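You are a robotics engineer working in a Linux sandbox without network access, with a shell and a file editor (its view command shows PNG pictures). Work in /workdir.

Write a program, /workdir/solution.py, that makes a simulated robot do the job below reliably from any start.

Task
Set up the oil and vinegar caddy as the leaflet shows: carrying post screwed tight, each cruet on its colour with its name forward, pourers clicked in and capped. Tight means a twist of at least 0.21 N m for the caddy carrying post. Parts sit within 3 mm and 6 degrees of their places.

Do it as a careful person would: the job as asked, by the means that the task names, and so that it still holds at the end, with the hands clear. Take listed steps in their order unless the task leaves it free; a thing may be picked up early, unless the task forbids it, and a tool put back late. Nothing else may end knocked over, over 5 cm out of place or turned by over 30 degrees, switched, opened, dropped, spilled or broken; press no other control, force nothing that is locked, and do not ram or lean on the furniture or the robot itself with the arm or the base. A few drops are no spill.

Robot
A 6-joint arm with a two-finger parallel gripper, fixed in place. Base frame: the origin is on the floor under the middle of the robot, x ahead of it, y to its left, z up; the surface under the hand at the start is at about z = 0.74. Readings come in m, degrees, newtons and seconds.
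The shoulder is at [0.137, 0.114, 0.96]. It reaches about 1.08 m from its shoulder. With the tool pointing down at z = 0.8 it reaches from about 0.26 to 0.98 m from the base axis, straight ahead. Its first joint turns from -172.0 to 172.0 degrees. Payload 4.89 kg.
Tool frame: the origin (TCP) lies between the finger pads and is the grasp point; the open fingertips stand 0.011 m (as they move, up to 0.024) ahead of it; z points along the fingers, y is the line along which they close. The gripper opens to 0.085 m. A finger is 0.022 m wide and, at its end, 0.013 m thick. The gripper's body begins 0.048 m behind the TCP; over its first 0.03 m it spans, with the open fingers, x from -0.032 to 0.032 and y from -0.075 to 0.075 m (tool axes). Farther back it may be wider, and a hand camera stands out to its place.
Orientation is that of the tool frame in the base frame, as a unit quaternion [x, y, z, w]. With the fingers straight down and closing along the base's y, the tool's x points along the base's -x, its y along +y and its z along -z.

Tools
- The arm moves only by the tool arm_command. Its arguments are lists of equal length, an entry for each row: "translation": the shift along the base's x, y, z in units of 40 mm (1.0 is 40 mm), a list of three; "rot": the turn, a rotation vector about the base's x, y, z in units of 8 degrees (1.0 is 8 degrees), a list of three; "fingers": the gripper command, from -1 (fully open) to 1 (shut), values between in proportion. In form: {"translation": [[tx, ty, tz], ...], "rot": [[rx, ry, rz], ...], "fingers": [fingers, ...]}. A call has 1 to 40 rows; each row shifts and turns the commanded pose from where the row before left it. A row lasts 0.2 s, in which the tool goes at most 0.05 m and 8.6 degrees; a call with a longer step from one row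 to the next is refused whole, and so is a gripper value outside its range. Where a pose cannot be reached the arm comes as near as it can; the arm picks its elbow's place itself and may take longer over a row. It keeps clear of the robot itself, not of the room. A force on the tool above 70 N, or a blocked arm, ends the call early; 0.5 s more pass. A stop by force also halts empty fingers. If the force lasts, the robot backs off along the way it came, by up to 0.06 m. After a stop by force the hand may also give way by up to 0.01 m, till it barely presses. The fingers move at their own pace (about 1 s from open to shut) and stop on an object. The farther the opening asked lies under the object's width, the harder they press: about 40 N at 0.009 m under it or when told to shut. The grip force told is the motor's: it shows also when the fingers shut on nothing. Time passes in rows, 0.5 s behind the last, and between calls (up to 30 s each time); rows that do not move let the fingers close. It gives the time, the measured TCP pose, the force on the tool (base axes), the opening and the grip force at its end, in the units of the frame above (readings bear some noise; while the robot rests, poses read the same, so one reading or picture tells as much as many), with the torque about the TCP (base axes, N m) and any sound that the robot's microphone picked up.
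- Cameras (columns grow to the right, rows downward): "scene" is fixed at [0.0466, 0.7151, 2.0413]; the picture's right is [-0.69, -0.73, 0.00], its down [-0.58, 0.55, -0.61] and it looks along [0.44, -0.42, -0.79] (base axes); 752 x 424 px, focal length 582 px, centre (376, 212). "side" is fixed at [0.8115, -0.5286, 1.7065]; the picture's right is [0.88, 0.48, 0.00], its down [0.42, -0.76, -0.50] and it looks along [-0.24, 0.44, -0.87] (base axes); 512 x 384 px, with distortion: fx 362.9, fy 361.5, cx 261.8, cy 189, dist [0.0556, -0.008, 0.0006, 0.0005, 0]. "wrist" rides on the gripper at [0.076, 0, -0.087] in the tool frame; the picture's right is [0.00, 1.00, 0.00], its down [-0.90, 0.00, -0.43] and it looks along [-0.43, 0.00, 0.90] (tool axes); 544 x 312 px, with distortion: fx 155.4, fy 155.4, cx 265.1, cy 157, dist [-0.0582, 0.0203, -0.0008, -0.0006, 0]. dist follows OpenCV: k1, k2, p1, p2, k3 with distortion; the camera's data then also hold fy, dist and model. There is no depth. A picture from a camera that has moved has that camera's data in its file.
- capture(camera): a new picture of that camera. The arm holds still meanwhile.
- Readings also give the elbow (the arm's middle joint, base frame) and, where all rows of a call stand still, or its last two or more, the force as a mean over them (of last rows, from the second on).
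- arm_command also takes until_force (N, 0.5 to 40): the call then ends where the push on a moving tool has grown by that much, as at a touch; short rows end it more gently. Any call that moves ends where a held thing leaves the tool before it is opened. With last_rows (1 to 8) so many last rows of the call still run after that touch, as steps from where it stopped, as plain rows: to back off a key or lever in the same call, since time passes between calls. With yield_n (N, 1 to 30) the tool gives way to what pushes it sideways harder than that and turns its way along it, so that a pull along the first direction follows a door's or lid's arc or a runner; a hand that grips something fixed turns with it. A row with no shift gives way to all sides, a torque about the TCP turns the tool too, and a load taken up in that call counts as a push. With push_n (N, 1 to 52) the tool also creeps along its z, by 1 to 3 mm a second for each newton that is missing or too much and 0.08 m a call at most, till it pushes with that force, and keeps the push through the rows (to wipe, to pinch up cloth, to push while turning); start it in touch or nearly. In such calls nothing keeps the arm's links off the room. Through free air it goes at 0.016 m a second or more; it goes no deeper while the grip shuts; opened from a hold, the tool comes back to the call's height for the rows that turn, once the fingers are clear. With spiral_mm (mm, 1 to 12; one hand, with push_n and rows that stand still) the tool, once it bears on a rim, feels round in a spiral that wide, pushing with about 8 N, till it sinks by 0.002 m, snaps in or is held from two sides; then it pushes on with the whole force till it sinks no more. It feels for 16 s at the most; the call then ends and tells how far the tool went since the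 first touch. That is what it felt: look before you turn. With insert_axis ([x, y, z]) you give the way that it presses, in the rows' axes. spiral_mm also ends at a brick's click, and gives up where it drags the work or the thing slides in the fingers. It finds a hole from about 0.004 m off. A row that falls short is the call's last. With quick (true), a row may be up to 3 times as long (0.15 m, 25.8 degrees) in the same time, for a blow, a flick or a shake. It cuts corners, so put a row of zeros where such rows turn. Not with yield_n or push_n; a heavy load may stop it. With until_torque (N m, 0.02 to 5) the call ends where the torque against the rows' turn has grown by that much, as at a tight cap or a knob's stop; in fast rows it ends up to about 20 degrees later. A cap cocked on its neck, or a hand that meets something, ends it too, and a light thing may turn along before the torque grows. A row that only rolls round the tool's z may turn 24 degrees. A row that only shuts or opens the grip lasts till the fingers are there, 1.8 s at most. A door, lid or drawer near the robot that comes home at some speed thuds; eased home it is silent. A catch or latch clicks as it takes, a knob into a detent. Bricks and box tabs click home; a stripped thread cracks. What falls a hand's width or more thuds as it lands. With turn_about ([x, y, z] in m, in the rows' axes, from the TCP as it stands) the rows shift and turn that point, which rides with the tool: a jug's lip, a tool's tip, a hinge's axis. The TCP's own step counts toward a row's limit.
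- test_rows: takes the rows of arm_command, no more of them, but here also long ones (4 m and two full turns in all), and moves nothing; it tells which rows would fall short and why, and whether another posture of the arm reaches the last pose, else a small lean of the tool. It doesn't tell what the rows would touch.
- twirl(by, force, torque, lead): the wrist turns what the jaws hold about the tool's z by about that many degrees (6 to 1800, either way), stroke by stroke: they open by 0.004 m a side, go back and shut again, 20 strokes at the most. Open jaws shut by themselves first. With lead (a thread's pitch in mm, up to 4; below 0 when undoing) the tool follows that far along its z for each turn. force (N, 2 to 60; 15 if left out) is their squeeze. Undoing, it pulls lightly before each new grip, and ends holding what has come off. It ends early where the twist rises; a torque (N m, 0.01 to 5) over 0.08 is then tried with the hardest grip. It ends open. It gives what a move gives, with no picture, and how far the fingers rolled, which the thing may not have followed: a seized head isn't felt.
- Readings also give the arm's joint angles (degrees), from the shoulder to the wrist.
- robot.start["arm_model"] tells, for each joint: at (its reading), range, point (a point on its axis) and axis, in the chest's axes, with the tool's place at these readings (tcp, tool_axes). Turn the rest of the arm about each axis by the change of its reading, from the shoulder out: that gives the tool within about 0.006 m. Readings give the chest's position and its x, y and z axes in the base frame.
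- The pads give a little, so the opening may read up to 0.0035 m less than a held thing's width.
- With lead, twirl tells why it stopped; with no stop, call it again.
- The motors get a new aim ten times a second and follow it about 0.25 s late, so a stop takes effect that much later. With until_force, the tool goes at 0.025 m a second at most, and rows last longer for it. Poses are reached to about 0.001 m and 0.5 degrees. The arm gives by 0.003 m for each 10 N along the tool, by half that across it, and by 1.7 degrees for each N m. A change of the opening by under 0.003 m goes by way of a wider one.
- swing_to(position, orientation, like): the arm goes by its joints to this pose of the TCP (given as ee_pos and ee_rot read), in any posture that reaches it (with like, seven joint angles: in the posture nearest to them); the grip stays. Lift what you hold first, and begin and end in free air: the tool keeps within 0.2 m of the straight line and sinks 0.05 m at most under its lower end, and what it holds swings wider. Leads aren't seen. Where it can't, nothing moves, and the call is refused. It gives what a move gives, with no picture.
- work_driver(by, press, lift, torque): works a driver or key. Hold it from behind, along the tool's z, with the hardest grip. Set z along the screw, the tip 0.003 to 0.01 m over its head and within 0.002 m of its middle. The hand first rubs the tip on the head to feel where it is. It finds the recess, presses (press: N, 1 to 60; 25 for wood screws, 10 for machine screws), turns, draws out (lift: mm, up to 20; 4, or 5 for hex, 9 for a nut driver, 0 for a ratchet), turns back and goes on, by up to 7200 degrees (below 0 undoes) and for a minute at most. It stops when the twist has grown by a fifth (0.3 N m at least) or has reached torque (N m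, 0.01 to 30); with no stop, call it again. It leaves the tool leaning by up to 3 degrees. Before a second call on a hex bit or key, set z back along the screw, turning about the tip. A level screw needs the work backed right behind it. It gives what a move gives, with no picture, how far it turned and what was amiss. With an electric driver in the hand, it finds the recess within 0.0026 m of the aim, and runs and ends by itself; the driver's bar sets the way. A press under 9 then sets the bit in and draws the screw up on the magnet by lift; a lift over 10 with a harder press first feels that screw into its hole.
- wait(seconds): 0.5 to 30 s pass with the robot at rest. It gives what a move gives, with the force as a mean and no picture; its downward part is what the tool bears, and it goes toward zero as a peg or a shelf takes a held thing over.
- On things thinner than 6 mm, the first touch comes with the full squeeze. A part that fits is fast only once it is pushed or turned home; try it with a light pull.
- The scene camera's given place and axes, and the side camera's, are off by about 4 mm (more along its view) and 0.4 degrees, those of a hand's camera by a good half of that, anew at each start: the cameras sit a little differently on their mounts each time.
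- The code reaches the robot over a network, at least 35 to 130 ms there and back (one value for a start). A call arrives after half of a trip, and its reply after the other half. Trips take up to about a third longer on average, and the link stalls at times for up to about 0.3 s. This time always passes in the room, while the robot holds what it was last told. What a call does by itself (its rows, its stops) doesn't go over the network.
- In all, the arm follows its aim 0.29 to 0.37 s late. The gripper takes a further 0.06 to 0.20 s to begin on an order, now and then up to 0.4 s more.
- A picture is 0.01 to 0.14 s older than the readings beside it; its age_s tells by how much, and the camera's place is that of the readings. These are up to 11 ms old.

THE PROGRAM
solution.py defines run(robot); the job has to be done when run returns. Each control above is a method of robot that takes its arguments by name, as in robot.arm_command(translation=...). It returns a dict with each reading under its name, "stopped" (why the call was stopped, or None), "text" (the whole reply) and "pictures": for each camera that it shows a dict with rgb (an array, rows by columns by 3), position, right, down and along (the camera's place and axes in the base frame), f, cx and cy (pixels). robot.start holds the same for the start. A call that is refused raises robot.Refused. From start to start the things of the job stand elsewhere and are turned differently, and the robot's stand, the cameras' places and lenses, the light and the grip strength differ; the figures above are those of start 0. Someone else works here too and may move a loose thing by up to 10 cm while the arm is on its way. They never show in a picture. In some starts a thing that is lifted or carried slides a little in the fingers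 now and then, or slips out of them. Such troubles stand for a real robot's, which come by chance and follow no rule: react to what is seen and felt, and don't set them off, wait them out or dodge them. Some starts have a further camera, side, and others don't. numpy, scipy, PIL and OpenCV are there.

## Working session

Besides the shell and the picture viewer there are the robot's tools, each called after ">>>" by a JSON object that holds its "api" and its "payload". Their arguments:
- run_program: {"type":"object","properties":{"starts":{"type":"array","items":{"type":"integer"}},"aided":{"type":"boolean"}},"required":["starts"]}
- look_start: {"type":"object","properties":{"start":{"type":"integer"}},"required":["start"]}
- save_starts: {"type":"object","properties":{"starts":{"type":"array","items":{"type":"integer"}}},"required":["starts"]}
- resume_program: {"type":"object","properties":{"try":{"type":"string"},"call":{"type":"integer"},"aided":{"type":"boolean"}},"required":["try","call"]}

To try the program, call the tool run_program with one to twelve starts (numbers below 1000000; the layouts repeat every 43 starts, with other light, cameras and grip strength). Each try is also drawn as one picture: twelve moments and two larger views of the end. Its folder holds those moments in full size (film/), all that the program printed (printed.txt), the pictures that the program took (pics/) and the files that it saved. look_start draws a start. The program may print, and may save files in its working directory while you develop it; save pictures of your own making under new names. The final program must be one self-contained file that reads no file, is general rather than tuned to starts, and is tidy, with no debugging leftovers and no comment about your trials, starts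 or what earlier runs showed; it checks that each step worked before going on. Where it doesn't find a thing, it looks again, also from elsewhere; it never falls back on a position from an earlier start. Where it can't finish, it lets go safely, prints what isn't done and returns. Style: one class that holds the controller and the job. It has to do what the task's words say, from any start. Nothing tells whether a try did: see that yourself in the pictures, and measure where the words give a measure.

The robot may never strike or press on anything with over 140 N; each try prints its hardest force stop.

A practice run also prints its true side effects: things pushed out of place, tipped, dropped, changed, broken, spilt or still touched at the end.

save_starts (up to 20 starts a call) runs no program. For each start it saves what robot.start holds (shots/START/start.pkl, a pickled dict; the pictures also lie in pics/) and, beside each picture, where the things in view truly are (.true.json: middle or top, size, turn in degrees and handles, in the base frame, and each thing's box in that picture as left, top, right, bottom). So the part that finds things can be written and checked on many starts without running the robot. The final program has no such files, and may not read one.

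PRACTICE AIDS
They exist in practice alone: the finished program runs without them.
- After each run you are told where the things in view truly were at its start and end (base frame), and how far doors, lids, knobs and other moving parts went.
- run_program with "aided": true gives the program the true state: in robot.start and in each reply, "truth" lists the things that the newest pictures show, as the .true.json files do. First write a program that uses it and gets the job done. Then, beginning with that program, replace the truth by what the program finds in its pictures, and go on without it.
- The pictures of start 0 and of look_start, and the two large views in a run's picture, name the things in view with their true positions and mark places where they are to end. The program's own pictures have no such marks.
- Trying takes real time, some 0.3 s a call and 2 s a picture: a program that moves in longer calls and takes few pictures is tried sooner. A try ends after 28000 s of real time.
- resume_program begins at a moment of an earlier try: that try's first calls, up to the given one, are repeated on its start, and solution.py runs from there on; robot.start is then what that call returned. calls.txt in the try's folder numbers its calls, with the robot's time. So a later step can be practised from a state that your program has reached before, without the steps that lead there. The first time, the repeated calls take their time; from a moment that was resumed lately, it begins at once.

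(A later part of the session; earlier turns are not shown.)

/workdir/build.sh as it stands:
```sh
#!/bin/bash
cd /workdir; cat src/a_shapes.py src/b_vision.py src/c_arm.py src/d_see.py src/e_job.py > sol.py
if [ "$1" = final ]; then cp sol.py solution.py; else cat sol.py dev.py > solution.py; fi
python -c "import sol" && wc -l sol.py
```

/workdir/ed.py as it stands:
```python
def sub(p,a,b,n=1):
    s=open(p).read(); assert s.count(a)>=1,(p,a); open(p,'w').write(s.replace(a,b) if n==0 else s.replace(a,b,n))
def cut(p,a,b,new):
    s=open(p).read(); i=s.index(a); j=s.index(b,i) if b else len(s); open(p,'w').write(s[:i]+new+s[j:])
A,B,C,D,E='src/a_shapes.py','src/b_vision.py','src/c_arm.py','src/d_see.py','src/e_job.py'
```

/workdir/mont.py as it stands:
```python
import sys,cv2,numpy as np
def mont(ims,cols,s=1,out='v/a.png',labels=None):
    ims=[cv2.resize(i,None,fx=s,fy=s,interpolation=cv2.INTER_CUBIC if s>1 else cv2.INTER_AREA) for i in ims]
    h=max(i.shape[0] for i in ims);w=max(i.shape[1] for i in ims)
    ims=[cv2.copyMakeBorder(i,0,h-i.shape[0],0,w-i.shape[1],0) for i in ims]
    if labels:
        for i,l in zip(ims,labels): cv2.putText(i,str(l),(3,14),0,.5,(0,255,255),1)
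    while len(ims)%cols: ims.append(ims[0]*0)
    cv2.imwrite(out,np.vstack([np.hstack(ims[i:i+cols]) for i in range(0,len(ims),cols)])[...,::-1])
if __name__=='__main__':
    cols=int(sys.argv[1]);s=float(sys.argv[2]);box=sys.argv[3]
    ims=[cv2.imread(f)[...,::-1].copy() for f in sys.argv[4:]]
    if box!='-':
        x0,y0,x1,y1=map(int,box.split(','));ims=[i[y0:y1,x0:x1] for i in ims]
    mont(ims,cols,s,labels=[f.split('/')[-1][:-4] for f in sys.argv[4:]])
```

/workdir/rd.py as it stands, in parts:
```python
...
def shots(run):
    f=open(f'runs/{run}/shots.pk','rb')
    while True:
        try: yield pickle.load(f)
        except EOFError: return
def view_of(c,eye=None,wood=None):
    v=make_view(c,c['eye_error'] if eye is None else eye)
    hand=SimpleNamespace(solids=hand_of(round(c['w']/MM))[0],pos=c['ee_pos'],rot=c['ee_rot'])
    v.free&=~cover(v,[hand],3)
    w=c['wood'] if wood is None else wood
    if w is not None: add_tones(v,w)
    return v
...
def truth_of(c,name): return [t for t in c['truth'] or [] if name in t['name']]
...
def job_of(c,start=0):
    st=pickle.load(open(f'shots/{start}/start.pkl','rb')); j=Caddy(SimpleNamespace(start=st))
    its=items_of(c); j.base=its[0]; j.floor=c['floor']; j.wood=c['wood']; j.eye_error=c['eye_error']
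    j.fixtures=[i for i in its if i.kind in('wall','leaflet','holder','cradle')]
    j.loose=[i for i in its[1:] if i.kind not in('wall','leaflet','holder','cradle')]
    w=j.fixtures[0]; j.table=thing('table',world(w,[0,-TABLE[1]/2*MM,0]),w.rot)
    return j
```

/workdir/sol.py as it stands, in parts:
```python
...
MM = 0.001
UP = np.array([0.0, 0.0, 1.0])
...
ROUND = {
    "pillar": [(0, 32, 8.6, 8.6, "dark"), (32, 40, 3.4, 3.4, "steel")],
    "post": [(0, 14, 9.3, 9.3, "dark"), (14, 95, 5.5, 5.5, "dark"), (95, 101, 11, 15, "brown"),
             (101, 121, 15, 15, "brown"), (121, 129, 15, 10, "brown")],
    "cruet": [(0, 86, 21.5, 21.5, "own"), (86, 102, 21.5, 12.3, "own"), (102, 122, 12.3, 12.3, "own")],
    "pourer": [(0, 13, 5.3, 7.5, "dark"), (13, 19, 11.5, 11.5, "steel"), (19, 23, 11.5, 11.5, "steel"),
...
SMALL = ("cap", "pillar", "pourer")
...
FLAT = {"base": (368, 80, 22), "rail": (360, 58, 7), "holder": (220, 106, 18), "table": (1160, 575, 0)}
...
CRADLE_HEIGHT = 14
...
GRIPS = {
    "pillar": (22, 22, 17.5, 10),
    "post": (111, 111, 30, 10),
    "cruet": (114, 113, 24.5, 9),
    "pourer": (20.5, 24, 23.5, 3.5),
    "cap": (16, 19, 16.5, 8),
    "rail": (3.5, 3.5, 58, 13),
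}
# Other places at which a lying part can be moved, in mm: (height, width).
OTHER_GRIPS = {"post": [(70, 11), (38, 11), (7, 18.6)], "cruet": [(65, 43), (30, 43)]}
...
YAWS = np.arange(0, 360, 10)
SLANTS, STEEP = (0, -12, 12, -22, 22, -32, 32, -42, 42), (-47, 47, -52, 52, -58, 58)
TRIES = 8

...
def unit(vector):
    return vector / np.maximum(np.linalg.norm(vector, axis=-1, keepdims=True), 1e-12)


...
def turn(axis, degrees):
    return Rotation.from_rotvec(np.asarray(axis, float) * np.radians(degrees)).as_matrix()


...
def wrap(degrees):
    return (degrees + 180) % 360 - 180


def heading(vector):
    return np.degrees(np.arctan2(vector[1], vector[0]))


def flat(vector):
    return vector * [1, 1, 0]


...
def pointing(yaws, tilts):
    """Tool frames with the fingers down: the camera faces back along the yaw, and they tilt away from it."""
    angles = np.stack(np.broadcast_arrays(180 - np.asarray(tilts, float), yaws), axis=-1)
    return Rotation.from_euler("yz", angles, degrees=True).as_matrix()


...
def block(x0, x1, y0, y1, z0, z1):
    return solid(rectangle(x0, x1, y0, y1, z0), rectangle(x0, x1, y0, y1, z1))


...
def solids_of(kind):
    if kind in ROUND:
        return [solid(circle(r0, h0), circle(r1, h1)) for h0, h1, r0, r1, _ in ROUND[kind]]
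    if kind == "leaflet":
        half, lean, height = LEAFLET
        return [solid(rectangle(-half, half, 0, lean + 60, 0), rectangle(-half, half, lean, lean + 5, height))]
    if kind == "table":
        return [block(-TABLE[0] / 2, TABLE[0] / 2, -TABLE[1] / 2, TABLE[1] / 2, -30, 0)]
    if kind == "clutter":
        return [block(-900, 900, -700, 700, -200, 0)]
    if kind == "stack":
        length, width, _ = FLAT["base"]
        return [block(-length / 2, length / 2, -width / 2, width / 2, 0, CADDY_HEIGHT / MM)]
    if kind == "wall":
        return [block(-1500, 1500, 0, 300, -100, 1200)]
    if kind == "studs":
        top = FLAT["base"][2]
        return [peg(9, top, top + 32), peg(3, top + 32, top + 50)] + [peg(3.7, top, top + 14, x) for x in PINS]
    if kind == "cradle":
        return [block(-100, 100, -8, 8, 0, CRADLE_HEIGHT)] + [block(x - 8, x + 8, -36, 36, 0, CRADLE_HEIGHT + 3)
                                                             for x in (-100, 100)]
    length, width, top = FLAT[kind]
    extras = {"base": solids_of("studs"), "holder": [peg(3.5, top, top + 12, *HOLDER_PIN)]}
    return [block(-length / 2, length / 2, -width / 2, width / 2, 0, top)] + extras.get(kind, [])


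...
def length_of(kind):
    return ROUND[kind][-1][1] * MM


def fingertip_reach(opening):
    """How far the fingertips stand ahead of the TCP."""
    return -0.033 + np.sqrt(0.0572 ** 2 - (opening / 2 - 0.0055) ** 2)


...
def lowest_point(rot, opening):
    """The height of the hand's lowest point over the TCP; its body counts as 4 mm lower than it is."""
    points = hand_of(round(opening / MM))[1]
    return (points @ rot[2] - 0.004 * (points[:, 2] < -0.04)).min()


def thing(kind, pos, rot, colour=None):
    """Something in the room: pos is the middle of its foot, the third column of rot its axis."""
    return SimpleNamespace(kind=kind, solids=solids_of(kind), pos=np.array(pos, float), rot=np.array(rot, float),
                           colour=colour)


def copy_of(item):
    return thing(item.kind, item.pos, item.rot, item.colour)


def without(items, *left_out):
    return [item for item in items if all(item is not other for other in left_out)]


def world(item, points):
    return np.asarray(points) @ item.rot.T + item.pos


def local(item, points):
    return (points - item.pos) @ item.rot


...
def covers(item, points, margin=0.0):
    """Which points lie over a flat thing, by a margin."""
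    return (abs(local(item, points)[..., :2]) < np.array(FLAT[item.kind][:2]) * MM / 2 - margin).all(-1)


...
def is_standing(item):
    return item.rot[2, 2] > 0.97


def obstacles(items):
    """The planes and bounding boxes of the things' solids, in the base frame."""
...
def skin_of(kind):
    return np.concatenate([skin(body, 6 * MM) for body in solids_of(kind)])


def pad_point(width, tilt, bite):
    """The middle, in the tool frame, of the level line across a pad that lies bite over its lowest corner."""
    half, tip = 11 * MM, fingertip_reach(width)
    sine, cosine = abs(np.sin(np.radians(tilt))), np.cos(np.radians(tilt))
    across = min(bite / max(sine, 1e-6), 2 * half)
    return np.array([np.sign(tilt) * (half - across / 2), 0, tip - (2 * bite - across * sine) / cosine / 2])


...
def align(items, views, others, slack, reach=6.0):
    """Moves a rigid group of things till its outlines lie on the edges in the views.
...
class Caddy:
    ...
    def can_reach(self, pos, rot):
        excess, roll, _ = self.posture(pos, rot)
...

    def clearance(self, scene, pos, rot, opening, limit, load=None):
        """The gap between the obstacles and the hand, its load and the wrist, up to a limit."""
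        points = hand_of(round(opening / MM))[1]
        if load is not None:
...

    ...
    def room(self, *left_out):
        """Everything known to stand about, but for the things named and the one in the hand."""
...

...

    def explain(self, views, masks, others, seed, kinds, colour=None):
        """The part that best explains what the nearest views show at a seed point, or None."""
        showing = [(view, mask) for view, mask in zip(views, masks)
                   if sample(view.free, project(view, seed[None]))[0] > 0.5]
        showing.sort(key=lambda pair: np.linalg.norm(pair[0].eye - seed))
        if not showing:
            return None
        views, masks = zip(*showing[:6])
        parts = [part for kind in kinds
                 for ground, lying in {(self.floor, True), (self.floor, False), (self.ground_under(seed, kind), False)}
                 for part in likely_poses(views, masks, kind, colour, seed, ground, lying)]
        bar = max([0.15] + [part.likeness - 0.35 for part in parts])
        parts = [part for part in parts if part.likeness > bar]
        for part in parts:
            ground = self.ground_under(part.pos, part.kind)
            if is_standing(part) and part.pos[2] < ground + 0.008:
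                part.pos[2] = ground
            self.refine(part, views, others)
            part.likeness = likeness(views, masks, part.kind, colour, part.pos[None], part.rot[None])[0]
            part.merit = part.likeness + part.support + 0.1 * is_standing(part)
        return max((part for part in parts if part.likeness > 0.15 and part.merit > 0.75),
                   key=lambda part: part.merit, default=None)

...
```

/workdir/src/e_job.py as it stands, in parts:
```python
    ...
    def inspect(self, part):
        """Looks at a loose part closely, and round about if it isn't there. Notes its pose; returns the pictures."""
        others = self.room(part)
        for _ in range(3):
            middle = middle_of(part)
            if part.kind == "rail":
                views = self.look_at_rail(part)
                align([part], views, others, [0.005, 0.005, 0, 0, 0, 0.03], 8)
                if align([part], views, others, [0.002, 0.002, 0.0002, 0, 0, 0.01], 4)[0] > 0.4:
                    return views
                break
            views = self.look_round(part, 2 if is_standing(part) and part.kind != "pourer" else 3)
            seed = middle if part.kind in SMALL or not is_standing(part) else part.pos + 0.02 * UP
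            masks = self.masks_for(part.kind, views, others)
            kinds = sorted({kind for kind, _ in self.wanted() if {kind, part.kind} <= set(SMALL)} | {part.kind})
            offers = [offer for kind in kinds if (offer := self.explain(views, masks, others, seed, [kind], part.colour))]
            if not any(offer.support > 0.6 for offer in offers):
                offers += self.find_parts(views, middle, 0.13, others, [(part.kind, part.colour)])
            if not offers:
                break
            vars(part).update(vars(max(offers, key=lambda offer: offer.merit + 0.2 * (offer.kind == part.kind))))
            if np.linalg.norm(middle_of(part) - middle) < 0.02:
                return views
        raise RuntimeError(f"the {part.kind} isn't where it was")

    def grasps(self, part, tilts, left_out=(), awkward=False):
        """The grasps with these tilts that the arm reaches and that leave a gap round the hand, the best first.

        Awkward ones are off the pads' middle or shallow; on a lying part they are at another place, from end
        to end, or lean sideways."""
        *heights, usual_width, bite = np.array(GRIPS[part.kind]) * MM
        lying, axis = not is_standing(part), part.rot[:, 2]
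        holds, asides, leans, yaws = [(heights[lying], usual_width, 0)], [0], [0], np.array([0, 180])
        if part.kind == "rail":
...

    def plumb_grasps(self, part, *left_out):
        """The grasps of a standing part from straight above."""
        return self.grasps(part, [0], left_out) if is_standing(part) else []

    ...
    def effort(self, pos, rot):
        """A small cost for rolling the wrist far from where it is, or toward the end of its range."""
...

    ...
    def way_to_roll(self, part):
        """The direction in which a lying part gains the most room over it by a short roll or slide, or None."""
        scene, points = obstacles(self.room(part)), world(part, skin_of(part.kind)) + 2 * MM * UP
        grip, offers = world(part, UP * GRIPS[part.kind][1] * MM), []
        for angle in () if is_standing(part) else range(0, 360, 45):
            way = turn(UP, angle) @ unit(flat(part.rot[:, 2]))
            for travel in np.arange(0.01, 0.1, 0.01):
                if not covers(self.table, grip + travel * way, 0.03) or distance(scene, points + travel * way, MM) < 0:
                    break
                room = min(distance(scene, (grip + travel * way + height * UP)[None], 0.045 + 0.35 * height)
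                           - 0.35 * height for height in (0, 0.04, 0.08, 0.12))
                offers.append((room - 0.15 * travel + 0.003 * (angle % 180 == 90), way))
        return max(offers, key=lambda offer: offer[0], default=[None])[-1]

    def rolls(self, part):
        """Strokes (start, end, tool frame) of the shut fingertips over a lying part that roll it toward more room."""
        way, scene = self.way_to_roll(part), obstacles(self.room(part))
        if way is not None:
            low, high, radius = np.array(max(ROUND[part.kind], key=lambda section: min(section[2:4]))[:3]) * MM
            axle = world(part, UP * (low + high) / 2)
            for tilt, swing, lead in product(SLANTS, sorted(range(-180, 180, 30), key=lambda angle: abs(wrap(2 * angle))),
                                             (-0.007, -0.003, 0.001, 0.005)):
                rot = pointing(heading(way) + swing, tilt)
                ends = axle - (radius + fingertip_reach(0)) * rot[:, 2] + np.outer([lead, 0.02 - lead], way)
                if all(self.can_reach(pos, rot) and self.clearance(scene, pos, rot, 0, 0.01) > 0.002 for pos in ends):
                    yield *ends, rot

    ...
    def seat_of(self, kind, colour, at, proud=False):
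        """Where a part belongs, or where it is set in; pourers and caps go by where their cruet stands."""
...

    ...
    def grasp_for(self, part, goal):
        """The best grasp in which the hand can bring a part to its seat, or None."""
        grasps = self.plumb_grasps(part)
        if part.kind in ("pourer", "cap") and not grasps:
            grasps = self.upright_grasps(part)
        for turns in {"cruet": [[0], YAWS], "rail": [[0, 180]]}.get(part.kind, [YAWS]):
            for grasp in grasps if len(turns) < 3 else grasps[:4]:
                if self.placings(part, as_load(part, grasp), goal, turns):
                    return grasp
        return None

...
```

View /workdir/v/a.png

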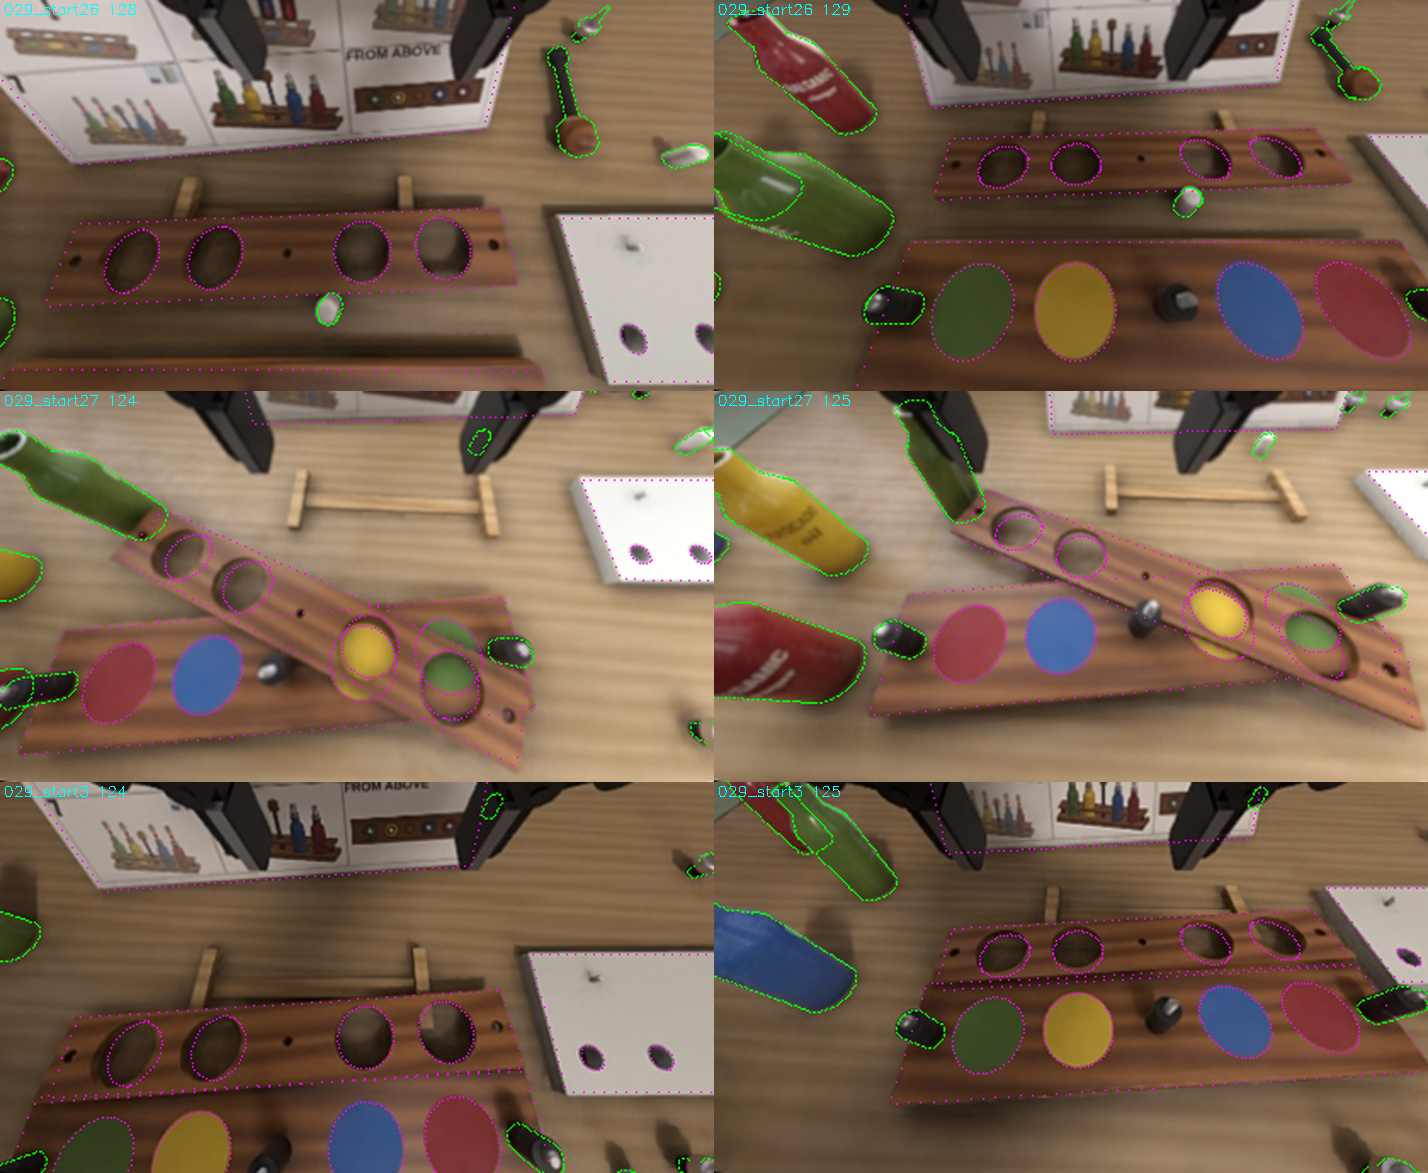

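```bash
cd /workdir; python - <<'EOF'
from ed import *
sub(D,'''    def explain(self''','''    def fit_rail(self, rail, views, others):
        """Fits the loose rail to the views: as it was noted if that does, else as it may have come to lean."""
        fits = [copy_of(rail)]
        align(fits, views, others, [0.005, 0.005, 0, 0, 0, 0.03], 8)
        fits[0].support, _ = align(fits, views, others, [0.002, 0.002, 0.0002, 0, 0, 0.01], 4)
        for height, roll, pitch in product((12, 24, 36), (0, -20, 20), (0, -6, 6)) if fits[0].support < 0.6 else ():
            fit = thing("rail", [*rail.pos[:2], self.floor + height * MM],
                        turn(UP, heading(rail.rot[:, 0])) @ turn([roll, pitch, 0], 1))
            for reach in (8, 4):
                fit.support = align([fit], views, others, [0.005, 0.005, 0.005, 0.1, 0.1, 0.05], reach)[0] - 0.1
            fits.append(fit)
        vars(rail).update(vars(max(fits, key=lambda fit: fit.support)))

    def explain(self''')
sub(E,'''                align([part], views, others, [0.005, 0.005, 0, 0, 0, 0.03], 8)
                if align([part], views, others, [0.002, 0.002, 0.0002, 0, 0, 0.01], 4)[0] > 0.4:
''','''                self.fit_rail(part, views, others)
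                if part.support > 0.4:
''')
EOF
./build.sh; cat > t59.py <<'EOF'
from rd import *
from mont import mont
import time,sys
ims=[];lab=[]
for run in sys.argv[1:]:
    S=list(shots(run)); ns=[n for n,c in enumerate(S) if 'look_at_rail' in c['who'] and 'inspect' in c['who']]
    for a,b in list(zip(ns[::2],ns[1::2]))[:2]:
        V=[view_of(S[a]),view_of(S[b])]; j=job_of(S[a]); r=[i for i in j.loose if i.kind=='rail'][0]; t=truth_of(S[b],'rail')[0]; t0=time.time()
        j.fit_rail(r,V,j.room(r)); print(run,a,f'S {r.support:.2f}',(world(r,[0,0,.0035])-t['centre'])*1e3,f"yaw {wrap(2*(heading(r.rot[:,0])-t['yaw']))/2:.1f} tilt {np.degrees(np.arccos(min(1,r.rot[2,2]))):.1f} true {t['tilt']} {time.time()-t0:.1f}s")
EOF
python t59.py 029_start26 029_start27 029_start28 029_start3 029_start5
```

```text
1830 sol.py
029_start26 49 S 0.85 [-0.7  -0.31  0.07] yaw -0.1 tilt 0.0 true 0 0.1s
029_start26 76 S 0.82 [-0.18  0.01  0.1 ] yaw -0.1 tilt 0.0 true 0 0.1s
029_start27 45 S 0.74 [0.32 1.29 0.9 ] yaw -0.5 tilt 0.0 true 0 0.1s
029_start27 72 S 0.62 [0.26 1.51 2.28] yaw -0.4 tilt 2.4 true 0 3.6s
029_start28 66 S 0.77 [-0.4  -0.74  1.21] yaw 0.2 tilt 0.0 true 0 0.1s
029_start28 114 S 0.78 [-0.26 -0.76  1.19] yaw 0.1 tilt 0.0 true 0 0.1s
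029_start3 45 S 0.82 [-0.45 -0.35  0.51] yaw -0.1 tilt 0.0 true 0 0.2s
029_start3 72 S 0.57 [-0.08 -1.03  1.4 ] yaw 0.4 tilt 6.5 true 172 3.7s
029_start5 49 S 0.78 [ 1.18 -1.5   0.6 ] yaw -0.4 tilt 0.0 true 0 0.2s
029_start5 76 S 0.75 [ 2.07 -0.75  0.58] yaw -0.4 tilt 0.0 true 0 0.1s
```

```bash
cd /workdir; python - <<'EOF'
from ed import *
cut(E,'    def grasps(self','    def plumb_grasps','''    def round_holds(self, part, tilts, awkward):
        """Ways to hold a round part with these tilts of the tool, as (position, frame, width, cost).

        Awkward ones are off the pads' middle or shallow; on a lying part they are at another place, from end
        to end, or lean sideways."""
        *heights, usual_width, bite = np.array(GRIPS[part.kind]) * MM
        lying, axis = not is_standing(part), part.rot[:, 2]
        holds, asides, leans = [(heights[lying], usual_width, 0)], [0], [0]
        yaws = heading(axis) + np.array([0, 180]) if lying else np.arange(0, 360, 4) if tilts is STEEP else YAWS
        if awkward and lying:
            holds += [(height * MM, width * MM, 0) for height, width in OTHER_GRIPS.get(part.kind, [])]
            if part.kind in SMALL:
                span = np.ptp(skin_of(part.kind) @ (unit(flat(axis)) @ part.rot))
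                holds.append((length_of(part.kind) / 2, span, 90))
            asides, leans = (0, -0.006, 0.006, -0.011, 0.011), (0, -10, 10)
        elif awkward:
            holds += [(heights[0] + bite, usual_width, 0)] * (part.kind != "pourer")
            asides = (0, -0.007, 0.007)
        for (height, width, swing), aside, lean, yaw, tilt in product(holds, asides, leans, yaws, tilts):
            point, rot = world(part, UP * height), turn(turn(UP, swing) @ axis, lean) @ pointing(yaw + swing, tilt)
            depth = 0.012 if lying else bite + 0.006 * abs(np.sin(np.radians(tilt)))
            depth = min(depth, point[2] - self.floor - 0.0025 - (width / 2 + 0.017) * abs(np.sin(np.radians(lean))))
            if depth >= 0.002:
                off_place = abs(aside) + min(abs(height - holds[0][0]), 0.012)
                yield (point + aside * unit(flat(rot[:, 0])) - rot @ pad_point(width, tilt, depth), rot, width,
                       abs(tilt) / 30 + abs(lean) / 10 + off_place / 0.008 + swing / 45)

    @staticmethod
    def rail_holds(rail, awkward):
        """Ways to hold the rail across its width; awkward ones are far off its middle, or on a web between holes."""
        holds = [(at, FLAT["rail"][1], 0) for at in (0, -25, 25) + (-55, 55, -90, 90) * awkward]
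        holds += [(side * WEB[0], WEB[1], 90) for side in (-1, 1) * awkward]
        for (at, width, swing), tips, yaw in product(holds, RAIL_BITES, (0, 180)):
            rot = rail.rot @ pointing(yaw + swing, 0)
            pos = world(rail, np.array([at, 0, tips]) * MM) - fingertip_reach(width * MM) * rot[:, 2]
            yield pos, rot, width * MM, abs(at) / 8 + tips / 2

    def grasps(self, part, tilts, left_out=(), awkward=False):
        """The grasps that the arm reaches and that leave a gap round the hand, the best first."""
        holds = self.rail_holds(part, awkward) if part.kind == "rail" else self.round_holds(part, tilts, awkward)
        scene, found = obstacles(self.room(part, *left_out)), []
        for pos, rot, width, cost in holds:
            if not self.can_reach(np.array([pos, pos + 0.03 * UP]), rot).all():
                continue
            for spare in (0.016, 0.009, 0.006)[:2 + awkward]:
                gap = min(self.clearance(scene, pos, rot, opening, 0.012) for opening in (width + spare, width))
                if gap > 0.001 and lowest_point(rot, width + spare) + pos[2] > self.floor + 0.0015:
                    found.append(SimpleNamespace(
                        pos=pos, rot=rot, width=width, opening=width + spare, gap=gap,
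                        cost=cost + self.effort(pos, rot) + (0.016 - spare) / 0.008 - gap / 0.003))
                    if gap > 0.006:
                        break
                elif gap < -0.008:
                    break
        return sorted(found, key=lambda grasp: grasp.cost)

''')
sub(E,'if part.kind in ("pourer", "cap") and not grasps:','if part.kind in ("rail", "pourer", "cap") and not grasps:')
sub(A,'''    "rail": (3.5, 3.5, 58, 13),
}
''','''}
# The middle and the width of the rail's web between two holes, and heights of the fingertips over its foot, in mm.
WEB, RAIL_BITES = (93.5, 26), (-9.5, -2, 2.5)
''')
sub(A,'    return item.rot[2, 2] > 0.97','    return item.kind not in ROUND or item.rot[2, 2] > 0.97')
sub(A,'''        return [block(-100, 100, -8, 8, 0, CRADLE_HEIGHT)] + [block(x - 8, x + 8, -36, 36, 0, CRADLE_HEIGHT + 3)
                                                             for x in (-100, 100)]
''','''        bars = [block(x - 8, x + 8, y0, y1, 0, CRADLE_HEIGHT + lip) for x in (-100, 100)
                for y0, y1, lip in ((-36, -30, 3), (-30, 30, 0), (30, 36, 3))]
        return [block(-100, 100, -8, 8, 0, CRADLE_HEIGHT)] + bars
''')
sub(E,'''        grip, offers = world(part, UP * GRIPS[part.kind][1] * MM), []
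        for angle in () if is_standing(part) else range(0, 360, 45):
''','''        grip, offers = world(part, UP * GRIPS[part.kind][1] * MM), []
        for angle in range(0, 360, 45):
''')
sub(E,'''        way, scene = self.way_to_roll(part), obstacles(self.room(part))
''','''        way, scene = None if is_standing(part) else self.way_to_roll(part), obstacles(self.room(part))
''')
EOF
./build.sh; cat >> t59.py <<'EOF'
        j.cradles=[i for i in j.fixtures if i.kind=='cradle']; j.fixtures=without(j.fixtures,*j.cradles)
        j.mounted=[i for i in j.loose if i.kind=='pillar' and covers(j.base,i.pos)]; j.loose=without(j.loose,*j.mounted)
        for i in j.mounted: i.at=168
        g=j.grasp_for(r,j.seat_of('rail',None,0)); print('   ',g and (local(r,g.pos+fingertip_reach(g.width)*g.rot[:,2])*1e3,g.width,g.opening,round(g.gap*1e3,1)))
EOF
python t59.py 029_start26 029_start27 029_start28 029_start3 029_start5
```

```text
1845 sol.py
029_start26 49 S 0.85 [-0.7  -0.31  0.07] yaw -0.1 tilt 0.0 true 0 0.1s
    (array([ 0. ,  0. , -9.5]), 0.058, 0.07400000000000001, 12.0)
029_start26 76 S 0.82 [-0.18  0.01  0.1 ] yaw -0.1 tilt 0.0 true 0 0.1s
    (array([0. , 0. , 2.5]), 0.058, 0.07400000000000001, np.float64(2.7))
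029_start27 45 S 0.74 [0.32 1.29 0.9 ] yaw -0.5 tilt 0.0 true 0 0.1s
    (array([ 0. ,  0. , -9.5]), 0.058, 0.07400000000000001, 12.0)
029_start27 72 S 0.62 [0.26 1.51 2.28] yaw -0.4 tilt 2.4 true 0 3.8s
    (array([-25. ,  -0. ,   2.5]), 0.058, 0.07400000000000001, np.float64(5.4))
029_start28 66 S 0.77 [-0.4  -0.74  1.21] yaw 0.2 tilt 0.0 true 0 0.1s
    (array([ 0. ,  0. , -9.5]), 0.058, 0.07400000000000001, 12.0)
029_start28 114 S 0.78 [-0.26 -0.76  1.19] yaw 0.1 tilt 0.0 true 0 0.1s
    (array([ 0. ,  0. , -9.5]), 0.058, 0.07400000000000001, 12.0)
029_start3 45 S 0.82 [-0.45 -0.35  0.51] yaw -0.1 tilt 0.0 true 0 0.1s
    (array([ 0. ,  0. , -9.5]), 0.058, 0.07400000000000001, 12.0)
029_start3 72 S 0.57 [-0.08 -1.03  1.4 ] yaw 0.4 tilt 6.5 true 172 4.0s
    (array([0. , 0. , 2.5]), 0.058, 0.07400000000000001, np.float64(3.7))
029_start5 49 S 0.78 [ 1.18 -1.5   0.6 ] yaw -0.4 tilt 0.0 true 0 0.1s
    (array([ 0. ,  0. , -9.5]), 0.058, 0.07400000000000001, 12.0)
029_start5 76 S 0.75 [ 2.07 -0.75  0.58] yaw -0.4 tilt 0.0 true 0 0.1s
    (array([ 0. ,  0. , -9.5]), 0.058, 0.07400000000000001, 12.0)
```

```bash
cd /workdir; rm -f runs/027*/shots.pk; sed -i "s/^_DROP=.*/_DROP=['rail']/; s/^_STOP=.*/_STOP='post'/; s/^TRIES = 8/TRIES = 5/" solution.py; python -c "import solution"
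```

```text
(no output)
```

>>> {"api": "run_program", "payload": {"starts": [26,27,3,7,9,25,29,31], "aided": true}}

```text
start 26: the program ran to its end; ended at 473 s after 221 calls; force stops 0; side effects: none; picture: runs/031_start26/film.png
truly, at the start (base frame, m): cruet caddy base middle [0.546, 0.14, 0.776], turned -90.0 degrees; black caddy pillar middle [0.459, 0.058, 0.76], turned 107.0 degrees; black caddy pillar middle [0.696, -0.37, 0.76], turned -82.0 degrees; caddy guard rail middle [0.686, 0.14, 0.757], turned -90.0 degrees; green cruet middle [0.602, 0.379, 0.801], turned -114.0 degrees; white dust cap middle [0.619, 0.105, 0.754], turned 70.0 degrees; yellow cruet middle [0.549, 0.486, 0.801], turned -91.0 degrees; white dust cap middle [0.472, -0.12, 0.754], turned 45.0 degrees; blue cruet middle [0.631, 0.476, 0.801], turned -87.0 degrees; white dust cap middle [0.542, -0.171, 0.754], turned 111.0 degrees; red cruet middle [0.722, 0.449, 0.801], turned -45.0 degrees; white dust cap middle [0.741, -0.231, 0.754], turned -145.0 degrees; caddy carrying post middle [0.619, 0.087, 0.772], turned -91.0 degrees; steel pourer middle [0.902, -0.191, 0.764], turned -51.0 degrees; steel pourer middle [0.528, -0.112, 0.764], turned -87.0 degrees; steel pourer middle [0.496, -0.218, 0.764], turned -8.0 degrees
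truly, at the end (base frame, m): cruet caddy base middle [0.546, 0.14, 0.776], turned -90.0 degrees; black caddy pillar middle [0.546, -0.028, 0.782], turned 97.0 degrees; black caddy pillar middle [0.546, 0.308, 0.782], turned -22.0 degrees; caddy guard rail middle [0.546, 0.14, 0.798], turned -90.0 degrees; green cruet middle [0.602, 0.379, 0.801], turned -114.0 degrees; white dust cap middle [0.619, 0.105, 0.754], turned 70.0 degrees; yellow cruet middle [0.549, 0.486, 0.801], turned -91.0 degrees; white dust cap middle [0.472, -0.12, 0.754], turned 45.0 degrees; blue cruet middle [0.631, 0.476, 0.801], turned -87.0 degrees; white dust cap middle [0.542, -0.171, 0.754], turned 111.0 degrees; red cruet middle [0.722, 0.449, 0.801], turned -45.0 degrees; white dust cap middle [0.741, -0.231, 0.754], turned -145.0 degrees; caddy carrying post middle [0.809, -0.141, 0.753], turned -100.0 degrees; steel pourer middle [0.902, -0.191, 0.764], turned -51.0 degrees; steel pourer middle [0.528, -0.112, 0.764], turned -87.0 degrees; steel pourer middle [0.496, -0.218, 0.764], turned -8.0 degrees
the rail: test drop.

start 27: the program ran to its end; ended at 592 s after 290 calls; force stops 0; side effects: none; picture: runs/031_start27/film.png
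truly, at the start (base frame, m): cruet caddy base middle [0.558, 0.2, 0.776], turned 95.0 degrees; black caddy pillar middle [0.578, -0.073, 0.76], turned 101.0 degrees; black caddy pillar middle [0.545, -0.029, 0.76], turned -29.0 degrees; caddy guard rail middle [0.71, 0.111, 0.757], turned -92.0 degrees; green cruet middle [0.692, 0.376, 0.801], turned 75.0 degrees; white dust cap middle [0.661, -0.363, 0.754], turned 147.0 degrees; yellow cruet middle [0.629, 0.481, 0.801], turned -33.0 degrees; white dust cap middle [0.814, -0.295, 0.754], turned 178.0 degrees; blue cruet middle [0.63, 0.624, 0.801], turned -65.0 degrees; white dust cap middle [0.788, 0.006, 0.754], turned 134.0 degrees; red cruet middle [0.531, 0.435, 0.801], turned -49.0 degrees; white dust cap middle [0.788, -0.243, 0.754], turned -102.0 degrees; caddy carrying post middle [0.562, -0.29, 0.804], turned -86.0 degrees; steel pourer middle [0.879, -0.229, 0.764], turned -26.0 degrees; steel pourer middle [0.572, -0.346, 0.764], turned -84.0 degrees; steel pourer middle [0.515, -0.118, 0.764], turned 87.0 degrees
truly, at the end (base frame, m): cruet caddy base middle [0.557, 0.2, 0.776], turned 95.0 degrees; black caddy pillar middle [0.571, 0.033, 0.782], turned 117.0 degrees; black caddy pillar middle [0.544, 0.368, 0.782], turned -14.0 degrees; caddy guard rail middle [0.558, 0.201, 0.798], turned 95.0 degrees; green cruet middle [0.692, 0.376, 0.801], turned 75.0 degrees; white dust cap middle [0.661, -0.363, 0.754], turned 147.0 degrees; yellow cruet middle [0.629, 0.481, 0.801], turned -33.0 degrees; white dust cap middle [0.814, -0.295, 0.754], turned 178.0 degrees; blue cruet middle [0.63, 0.624, 0.801], turned -65.0 degrees; white dust cap middle [0.788, 0.006, 0.754], turned 134.0 degrees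; red cruet middle [0.531, 0.435, 0.801], turned -49.0 degrees; white dust cap middle [0.788, -0.243, 0.754], turned -102.0 degrees; caddy carrying post middle [0.562, -0.29, 0.804], turned -86.0 degrees; steel pourer middle [0.879, -0.229, 0.764], turned -26.0 degrees; steel pourer middle [0.572, -0.346, 0.764], turned -84.0 degrees; steel pourer middle [0.515, -0.118, 0.764], turned 87.0 degrees
the rail: test drop.
the rail: the fingers didn't get the rail.

start 3: the program ran to its end; ended at 400 s after 199 calls; force stops 0; side effects: none; picture: runs/031_start3/film.png
truly, at the start (base frame, m): cruet caddy base middle [0.645, 0.022, 0.776], turned -87.0 degrees; black caddy pillar middle [0.822, -0.11, 0.76], turned -49.0 degrees; black caddy pillar middle [0.558, -0.213, 0.76], turned 74.0 degrees; caddy guard rail middle [0.757, 0.01, 0.757], turned -90.0 degrees; green cruet middle [0.806, 0.322, 0.801], turned 153.0 degrees; white dust cap middle [0.62, -0.228, 0.754], turned 118.0 degrees; yellow cruet middle [0.577, 0.361, 0.801], turned -97.0 degrees; white dust cap middle [0.55, -0.16, 0.754], turned -19.0 degrees; blue cruet middle [0.682, 0.308, 0.801], turned 80.0 degrees; white dust cap middle [0.975, -0.197, 0.754], turned 80.0 degrees; red cruet middle [0.886, 0.446, 0.801], turned 139.0 degrees; white dust cap middle [0.604, -0.313, 0.754], turned 4.0 degrees; caddy carrying post middle [0.766, -0.459, 0.804], turned 57.0 degrees; steel pourer middle [0.883, -0.412, 0.764], turned -118.0 degrees; steel pourer middle [0.634, -0.467, 0.764], turned -149.0 degrees; steel pourer middle [0.629, -0.273, 0.764], turned -71.0 degrees
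truly, at the end (base frame, m): cruet caddy base middle [0.645, 0.022, 0.776], turned -87.0 degrees; black caddy pillar middle [0.637, 0.19, 0.782], turned -36.0 degrees; black caddy pillar middle [0.653, -0.146, 0.782], turned 57.0 degrees; caddy guard rail middle [0.645, 0.022, 0.798], turned -87.0 degrees; green cruet middle [0.806, 0.322, 0.801], turned 153.0 degrees; white dust cap middle [0.62, -0.228, 0.754], turned 118.0 degrees; yellow cruet middle [0.577, 0.361, 0.801], turned -97.0 degrees; white dust cap middle [0.55, -0.16, 0.754], turned -19.0 degrees; blue cruet middle [0.682, 0.308, 0.801], turned 80.0 degrees; white dust cap middle [0.975, -0.197, 0.754], turned 80.0 degrees; red cruet middle [0.886, 0.446, 0.801], turned 139.0 degrees; white dust cap middle [0.604, -0.313, 0.754], turned 4.0 degrees; caddy carrying post middle [0.766, -0.459, 0.804], turned 57.0 degrees; steel pourer middle [0.883, -0.412, 0.764], turned -118.0 degrees; steel pourer middle [0.634, -0.467, 0.764], turned -149.0 degrees; steel pourer middle [0.629, -0.273, 0.764], turned -71.0 degrees
the rail: test drop.

start 7: the program ran to its end; ended at 665 s after 310 calls; force stops 0; side effects: none; picture: runs/031_start7/film.png
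truly, at the start (base frame, m): cruet caddy base middle [0.539, 0.106, 0.776], turned -92.0 degrees; black caddy pillar middle [0.87, -0.215, 0.76], turned 45.0 degrees; black caddy pillar middle [0.756, -0.25, 0.76], turned 130.0 degrees; caddy guard rail middle [0.683, 0.09, 0.757], turned -91.0 degrees; green cruet middle [0.59, 0.356, 0.801], turned -162.0 degrees; white dust cap middle [0.482, -0.184, 0.754], turned -107.0 degrees; yellow cruet middle [0.544, 0.523, 0.801], turned -52.0 degrees; white dust cap middle [0.461, 0.033, 0.754], turned -45.0 degrees; blue cruet middle [0.697, 0.403, 0.801], turned -148.0 degrees; white dust cap middle [0.534, -0.37, 0.754], turned -124.0 degrees; red cruet middle [0.499, 0.349, 0.801], turned 33.0 degrees; white dust cap middle [0.799, -0.184, 0.754], turned 82.0 degrees; caddy carrying post middle [0.66, -0.076, 0.768], turned 156.0 degrees; steel pourer middle [0.512, -0.321, 0.764], turned 101.0 degrees; steel pourer middle [0.753, -0.17, 0.764], turned -148.0 degrees; steel pourer middle [0.763, -0.051, 0.764], turned 167.0 degrees
truly, at the end (base frame, m): cruet caddy base middle [0.539, 0.106, 0.776], turned -92.0 degrees; black caddy pillar middle [0.544, 0.274, 0.782], turned 113.0 degrees; black caddy pillar middle [0.534, -0.061, 0.782], turned 128.0 degrees; caddy guard rail middle [0.538, 0.106, 0.798], turned -92.0 degrees; green cruet middle [0.59, 0.356, 0.801], turned -162.0 degrees; white dust cap middle [0.482, -0.184, 0.754], turned -107.0 degrees; yellow cruet middle [0.544, 0.523, 0.801], turned -52.0 degrees; white dust cap middle [0.461, 0.033, 0.754], turned -45.0 degrees; blue cruet middle [0.697, 0.403, 0.801], turned -148.0 degrees; white dust cap middle [0.534, -0.37, 0.754], turned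 -124.0 degrees; red cruet middle [0.499, 0.349, 0.801], turned 33.0 degrees; white dust cap middle [0.799, -0.184, 0.754], turned 82.0 degrees; caddy carrying post middle [0.674, -0.043, 0.803], turned 107.0 degrees; steel pourer middle [0.512, -0.321, 0.764], turned 101.0 degrees; steel pourer middle [0.753, -0.17, 0.764], turned -148.0 degrees; steel pourer middle [0.763, -0.051, 0.764], turned 167.0 degrees
the rail: test drop.

start 9: the program ran to its end; ended at 958 s after 449 calls; force stops 0; side effects: none; picture: runs/031_start9/film.png
truly, at the start (base frame, m): cruet caddy base middle [0.77, 0.077, 0.776], turned -93.0 degrees; black caddy pillar middle [0.692, -0.156, 0.76], turned 151.0 degrees; black caddy pillar middle [0.654, -0.054, 0.76], turned -79.0 degrees; caddy guard rail middle [0.886, 0.09, 0.757], turned -90.0 degrees; green cruet middle [0.986, 0.366, 0.801], turned 111.0 degrees; white dust cap middle [0.706, -0.209, 0.754], turned -68.0 degrees; yellow cruet middle [0.772, 0.388, 0.801], turned -24.0 degrees; white dust cap middle [0.709, -0.332, 0.754], turned 17.0 degrees; blue cruet middle [0.649, 0.123, 0.801], turned -18.0 degrees; white dust cap middle [0.944, 0.011, 0.754], turned -77.0 degrees; red cruet middle [0.667, 0.304, 0.801], turned 157.0 degrees; white dust cap middle [0.914, -0.393, 0.754], turned 83.0 degrees; caddy carrying post middle [0.82, 0.14, 0.772], turned 92.0 degrees; steel pourer middle [0.93, -0.215, 0.764], turned 36.0 degrees; steel pourer middle [0.776, -0.43, 0.764], turned 119.0 degrees; steel pourer middle [0.927, -0.271, 0.764], turned -120.0 degrees
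truly, at the end (base frame, m): cruet caddy base middle [0.77, 0.077, 0.776], turned -93.0 degrees; black caddy pillar middle [0.76, -0.09, 0.782], turned 157.0 degrees; black caddy pillar middle [0.779, 0.245, 0.782], turned -61.0 degrees; caddy guard rail middle [0.77, 0.078, 0.798], turned -93.0 degrees; green cruet middle [0.986, 0.366, 0.801], turned 111.0 degrees; white dust cap middle [0.706, -0.209, 0.754], turned -68.0 degrees; yellow cruet middle [0.772, 0.388, 0.801], turned -24.0 degrees; white dust cap middle [0.709, -0.332, 0.754], turned 17.0 degrees; blue cruet middle [0.649, 0.123, 0.801], turned -18.0 degrees; white dust cap middle [0.944, 0.011, 0.754], turned -77.0 degrees; red cruet middle [0.667, 0.304, 0.801], turned 157.0 degrees; white dust cap middle [0.914, -0.393, 0.754], turned 83.0 degrees; caddy carrying post middle [0.693, 0.511, 0.753], turned -97.0 degrees; steel pourer middle [0.93, -0.215, 0.764], turned 36.0 degrees; steel pourer middle [0.776, -0.43, 0.764], turned 119.0 degrees; steel pourer middle [0.927, -0.271, 0.764], turned -120.0 degrees
the rail: test drop.
the rail: the rail isn't where it was.
the rail: no rail is to be seen.
the rail: no rail is to be seen.

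start 25: the program ran to its end; ended at 731 s after 336 calls; force stops 0; side effects: cruet pourer0 on the floor; picture: runs/031_start25/film.png
truly, at the start (base frame, m): cruet caddy base middle [0.629, 0.138, 0.776], turned 85.0 degrees; black caddy pillar middle [0.535, 0.076, 0.76], turned 136.0 degrees; black caddy pillar middle [0.692, -0.383, 0.76], turned 51.0 degrees; caddy guard rail middle [0.751, 0.156, 0.757], turned -86.0 degrees; green cruet middle [0.86, 0.566, 0.801], turned -49.0 degrees; white dust cap middle [0.831, -0.089, 0.754], turned 5.0 degrees; yellow cruet middle [0.581, 0.431, 0.801], turned -123.0 degrees; white dust cap middle [0.898, -0.117, 0.754], turned -10.0 degrees; blue cruet middle [0.722, 0.604, 0.801], turned 166.0 degrees; white dust cap middle [0.798, -0.159, 0.754], turned -15.0 degrees; red cruet middle [0.51, 0.35, 0.801], turned -154.0 degrees; white dust cap middle [0.662, -0.086, 0.754], turned 115.0 degrees; caddy carrying post middle [0.797, -0.347, 0.804], turned 176.0 degrees; steel pourer middle [0.522, 0.125, 0.764], turned -159.0 degrees; steel pourer middle [0.786, -0.226, 0.764], turned 164.0 degrees; steel pourer middle [0.64, -0.142, 0.768], turned -75.0 degrees
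truly, at the end (base frame, m): cruet caddy base middle [0.629, 0.138, 0.776], turned 85.0 degrees; black caddy pillar middle [0.645, 0.305, 0.782], turned 162.0 degrees; black caddy pillar middle [0.614, -0.03, 0.782], turned 75.0 degrees; caddy guard rail middle [0.629, 0.137, 0.798], turned -95.0 degrees; green cruet middle [0.86, 0.566, 0.801], turned -49.0 degrees; white dust cap middle [0.831, -0.089, 0.754], turned 5.0 degrees; yellow cruet middle [0.581, 0.431, 0.801], turned -123.0 degrees; white dust cap middle [0.898, -0.117, 0.754], turned -10.0 degrees; blue cruet middle [0.722, 0.604, 0.801], turned 166.0 degrees; white dust cap middle [0.798, -0.159, 0.754], turned -15.0 degrees; red cruet middle [0.51, 0.35, 0.801], turned -154.0 degrees; white dust cap middle [0.662, -0.086, 0.754], turned 115.0 degrees; caddy carrying post middle [0.797, -0.347, 0.804], turned 176.0 degrees; steel pourer middle [0.213, 0.126, 0.012], turned -148.0 degrees; steel pourer middle [0.786, -0.226, 0.764], turned 164.0 degrees; steel pourer middle [0.64, -0.142, 0.768], turned -75.0 degrees
the rail: test drop.
the rail: the rail slipped out of the fingers.

start 29: the program ran to its end; ended at 969 s after 391 calls; force stops 0; side effects: none; picture: runs/031_start29/film.png
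truly, at the start (base frame, m): cruet caddy base middle [0.604, 0.034, 0.776], turned -83.0 degrees; black caddy pillar middle [0.502, -0.005, 0.76], turned -30.0 degrees; black caddy pillar middle [0.579, -0.256, 0.76], turned 12.0 degrees; caddy guard rail middle [0.747, -0.008, 0.757], turned -93.0 degrees; green cruet middle [0.818, 0.282, 0.801], turned 117.0 degrees; white dust cap middle [0.827, -0.453, 0.754], turned 168.0 degrees; yellow cruet middle [0.767, 0.464, 0.801], turned -118.0 degrees; white dust cap middle [0.624, -0.24, 0.754], turned 52.0 degrees; blue cruet middle [0.635, 0.274, 0.801], turned 171.0 degrees; white dust cap middle [0.563, -0.191, 0.754], turned -74.0 degrees; red cruet middle [0.541, 0.337, 0.801], turned -83.0 degrees; white dust cap middle [0.595, -0.331, 0.754], turned 142.0 degrees; caddy carrying post middle [0.653, 0.091, 0.753], turned -177.0 degrees; steel pourer middle [0.613, -0.281, 0.752], turned 81.0 degrees; steel pourer middle [0.79, -0.509, 0.764], turned -87.0 degrees; steel pourer middle [0.523, -0.446, 0.764], turned -65.0 degrees
truly, at the end (base frame, m): cruet caddy base middle [0.604, 0.034, 0.776], turned -83.0 degrees; black caddy pillar middle [0.583, 0.201, 0.782], turned -13.0 degrees; black caddy pillar middle [0.626, -0.132, 0.782], turned 20.0 degrees; caddy guard rail middle [0.69, 0.044, 0.755], turned -90.0 degrees; green cruet middle [0.818, 0.282, 0.801], turned 117.0 degrees; white dust cap middle [0.827, -0.453, 0.754], turned 168.0 degrees; yellow cruet middle [0.767, 0.464, 0.801], turned -118.0 degrees; white dust cap middle [0.624, -0.24, 0.754], turned 52.0 degrees; blue cruet middle [0.635, 0.274, 0.801], turned 171.0 degrees; white dust cap middle [0.563, -0.191, 0.754], turned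 -74.0 degrees; red cruet middle [0.541, 0.337, 0.801], turned -83.0 degrees; white dust cap middle [0.595, -0.331, 0.754], turned 142.0 degrees; caddy carrying post middle [0.652, 0.112, 0.753], turned -177.0 degrees; steel pourer middle [0.613, -0.281, 0.752], turned 81.0 degrees; steel pourer middle [0.79, -0.509, 0.764], turned -87.0 degrees; steel pourer middle [0.523, -0.446, 0.764], turned -65.0 degrees
the rail: test drop.
the rail: there is no room for the hand at the post.
the rail: there is no room for the hand at the post.
the rail: there is no room for the hand at the post.
the rail: there is no room for the hand at the post.
Stopped, as the rail didn't work in 5 tries. Not done or not checked: the rail, the post, the green cruet, the yellow cruet, the blue cruet, the red cruet, the green pourer, the yellow pourer, the blue pourer, the red pourer, the green cap, the yellow cap, the blue cap, the red cap.

start 31: the program ran to its end; ended at 744 s after 356 calls; force stops 0; side effects: none; picture: runs/031_start31/film.png
truly, at the start (base frame, m): cruet caddy base middle [0.707, 0.181, 0.776], turned 87.0 degrees; black caddy pillar middle [0.876, -0.133, 0.76], turned -100.0 degrees; black caddy pillar middle [0.713, -0.087, 0.76], turned -46.0 degrees; caddy guard rail middle [0.836, 0.09, 0.757], turned -90.0 degrees; green cruet middle [0.862, 0.362, 0.801], turned 47.0 degrees; white dust cap middle [0.973, -0.395, 0.754], turned 105.0 degrees; yellow cruet middle [0.659, 0.55, 0.801], turned 170.0 degrees; white dust cap middle [0.653, -0.221, 0.754], turned -116.0 degrees; blue cruet middle [0.785, 0.486, 0.801], turned 64.0 degrees; white dust cap middle [0.861, -0.266, 0.754], turned 173.0 degrees; red cruet middle [0.699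, 0.426, 0.801], turned -45.0 degrees; white dust cap middle [1.049, -0.189, 0.754], turned 141.0 degrees; caddy carrying post middle [0.799, -0.116, 0.804], turned -60.0 degrees; steel pourer middle [0.903, -0.061, 0.764], turned 82.0 degrees; steel pourer middle [0.61, -0.261, 0.764], turned 16.0 degrees; steel pourer middle [0.688, -0.4, 0.764], turned 95.0 degrees
truly, at the end (base frame, m): cruet caddy base middle [0.707, 0.181, 0.776], turned 87.0 degrees; black caddy pillar middle [0.716, 0.349, 0.782], turned -72.0 degrees; black caddy pillar middle [0.699, 0.013, 0.782], turned -49.0 degrees; caddy guard rail middle [0.777, 0.125, 0.777], turned -18.0 degrees; green cruet middle [0.862, 0.362, 0.801], turned 47.0 degrees; white dust cap middle [0.973, -0.395, 0.754], turned 105.0 degrees; yellow cruet middle [0.659, 0.55, 0.801], turned 170.0 degrees; white dust cap middle [0.653, -0.221, 0.754], turned -116.0 degrees; blue cruet middle [0.785, 0.486, 0.801], turned 64.0 degrees; white dust cap middle [0.861, -0.266, 0.754], turned 173.0 degrees; red cruet middle [0.699, 0.426, 0.801], turned -45.0 degrees; white dust cap middle [1.049, -0.189, 0.754], turned 141.0 degrees; caddy carrying post middle [0.799, -0.116, 0.804], turned -60.0 degrees; steel pourer middle [0.903, -0.061, 0.764], turned 82.0 degrees; steel pourer middle [0.61, -0.261, 0.764], turned 16.0 degrees; steel pourer middle [0.688, -0.4, 0.764], turned 95.0 degrees
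the rail: test drop.
the rail: no rail is to be seen.
the rail: no rail is to be seen.
the rail: no rail is to be seen.
the rail: no rail is to be seen.
Stopped, as the rail didn't work in 5 tries. Not done or not checked: the rail, the post, the green cruet, the yellow cruet, the blue cruet, the red cruet, the green pourer, the yellow pourer, the blue pourer, the red pourer, the green cap, the yellow cap, the blue cap, the red cap.
```

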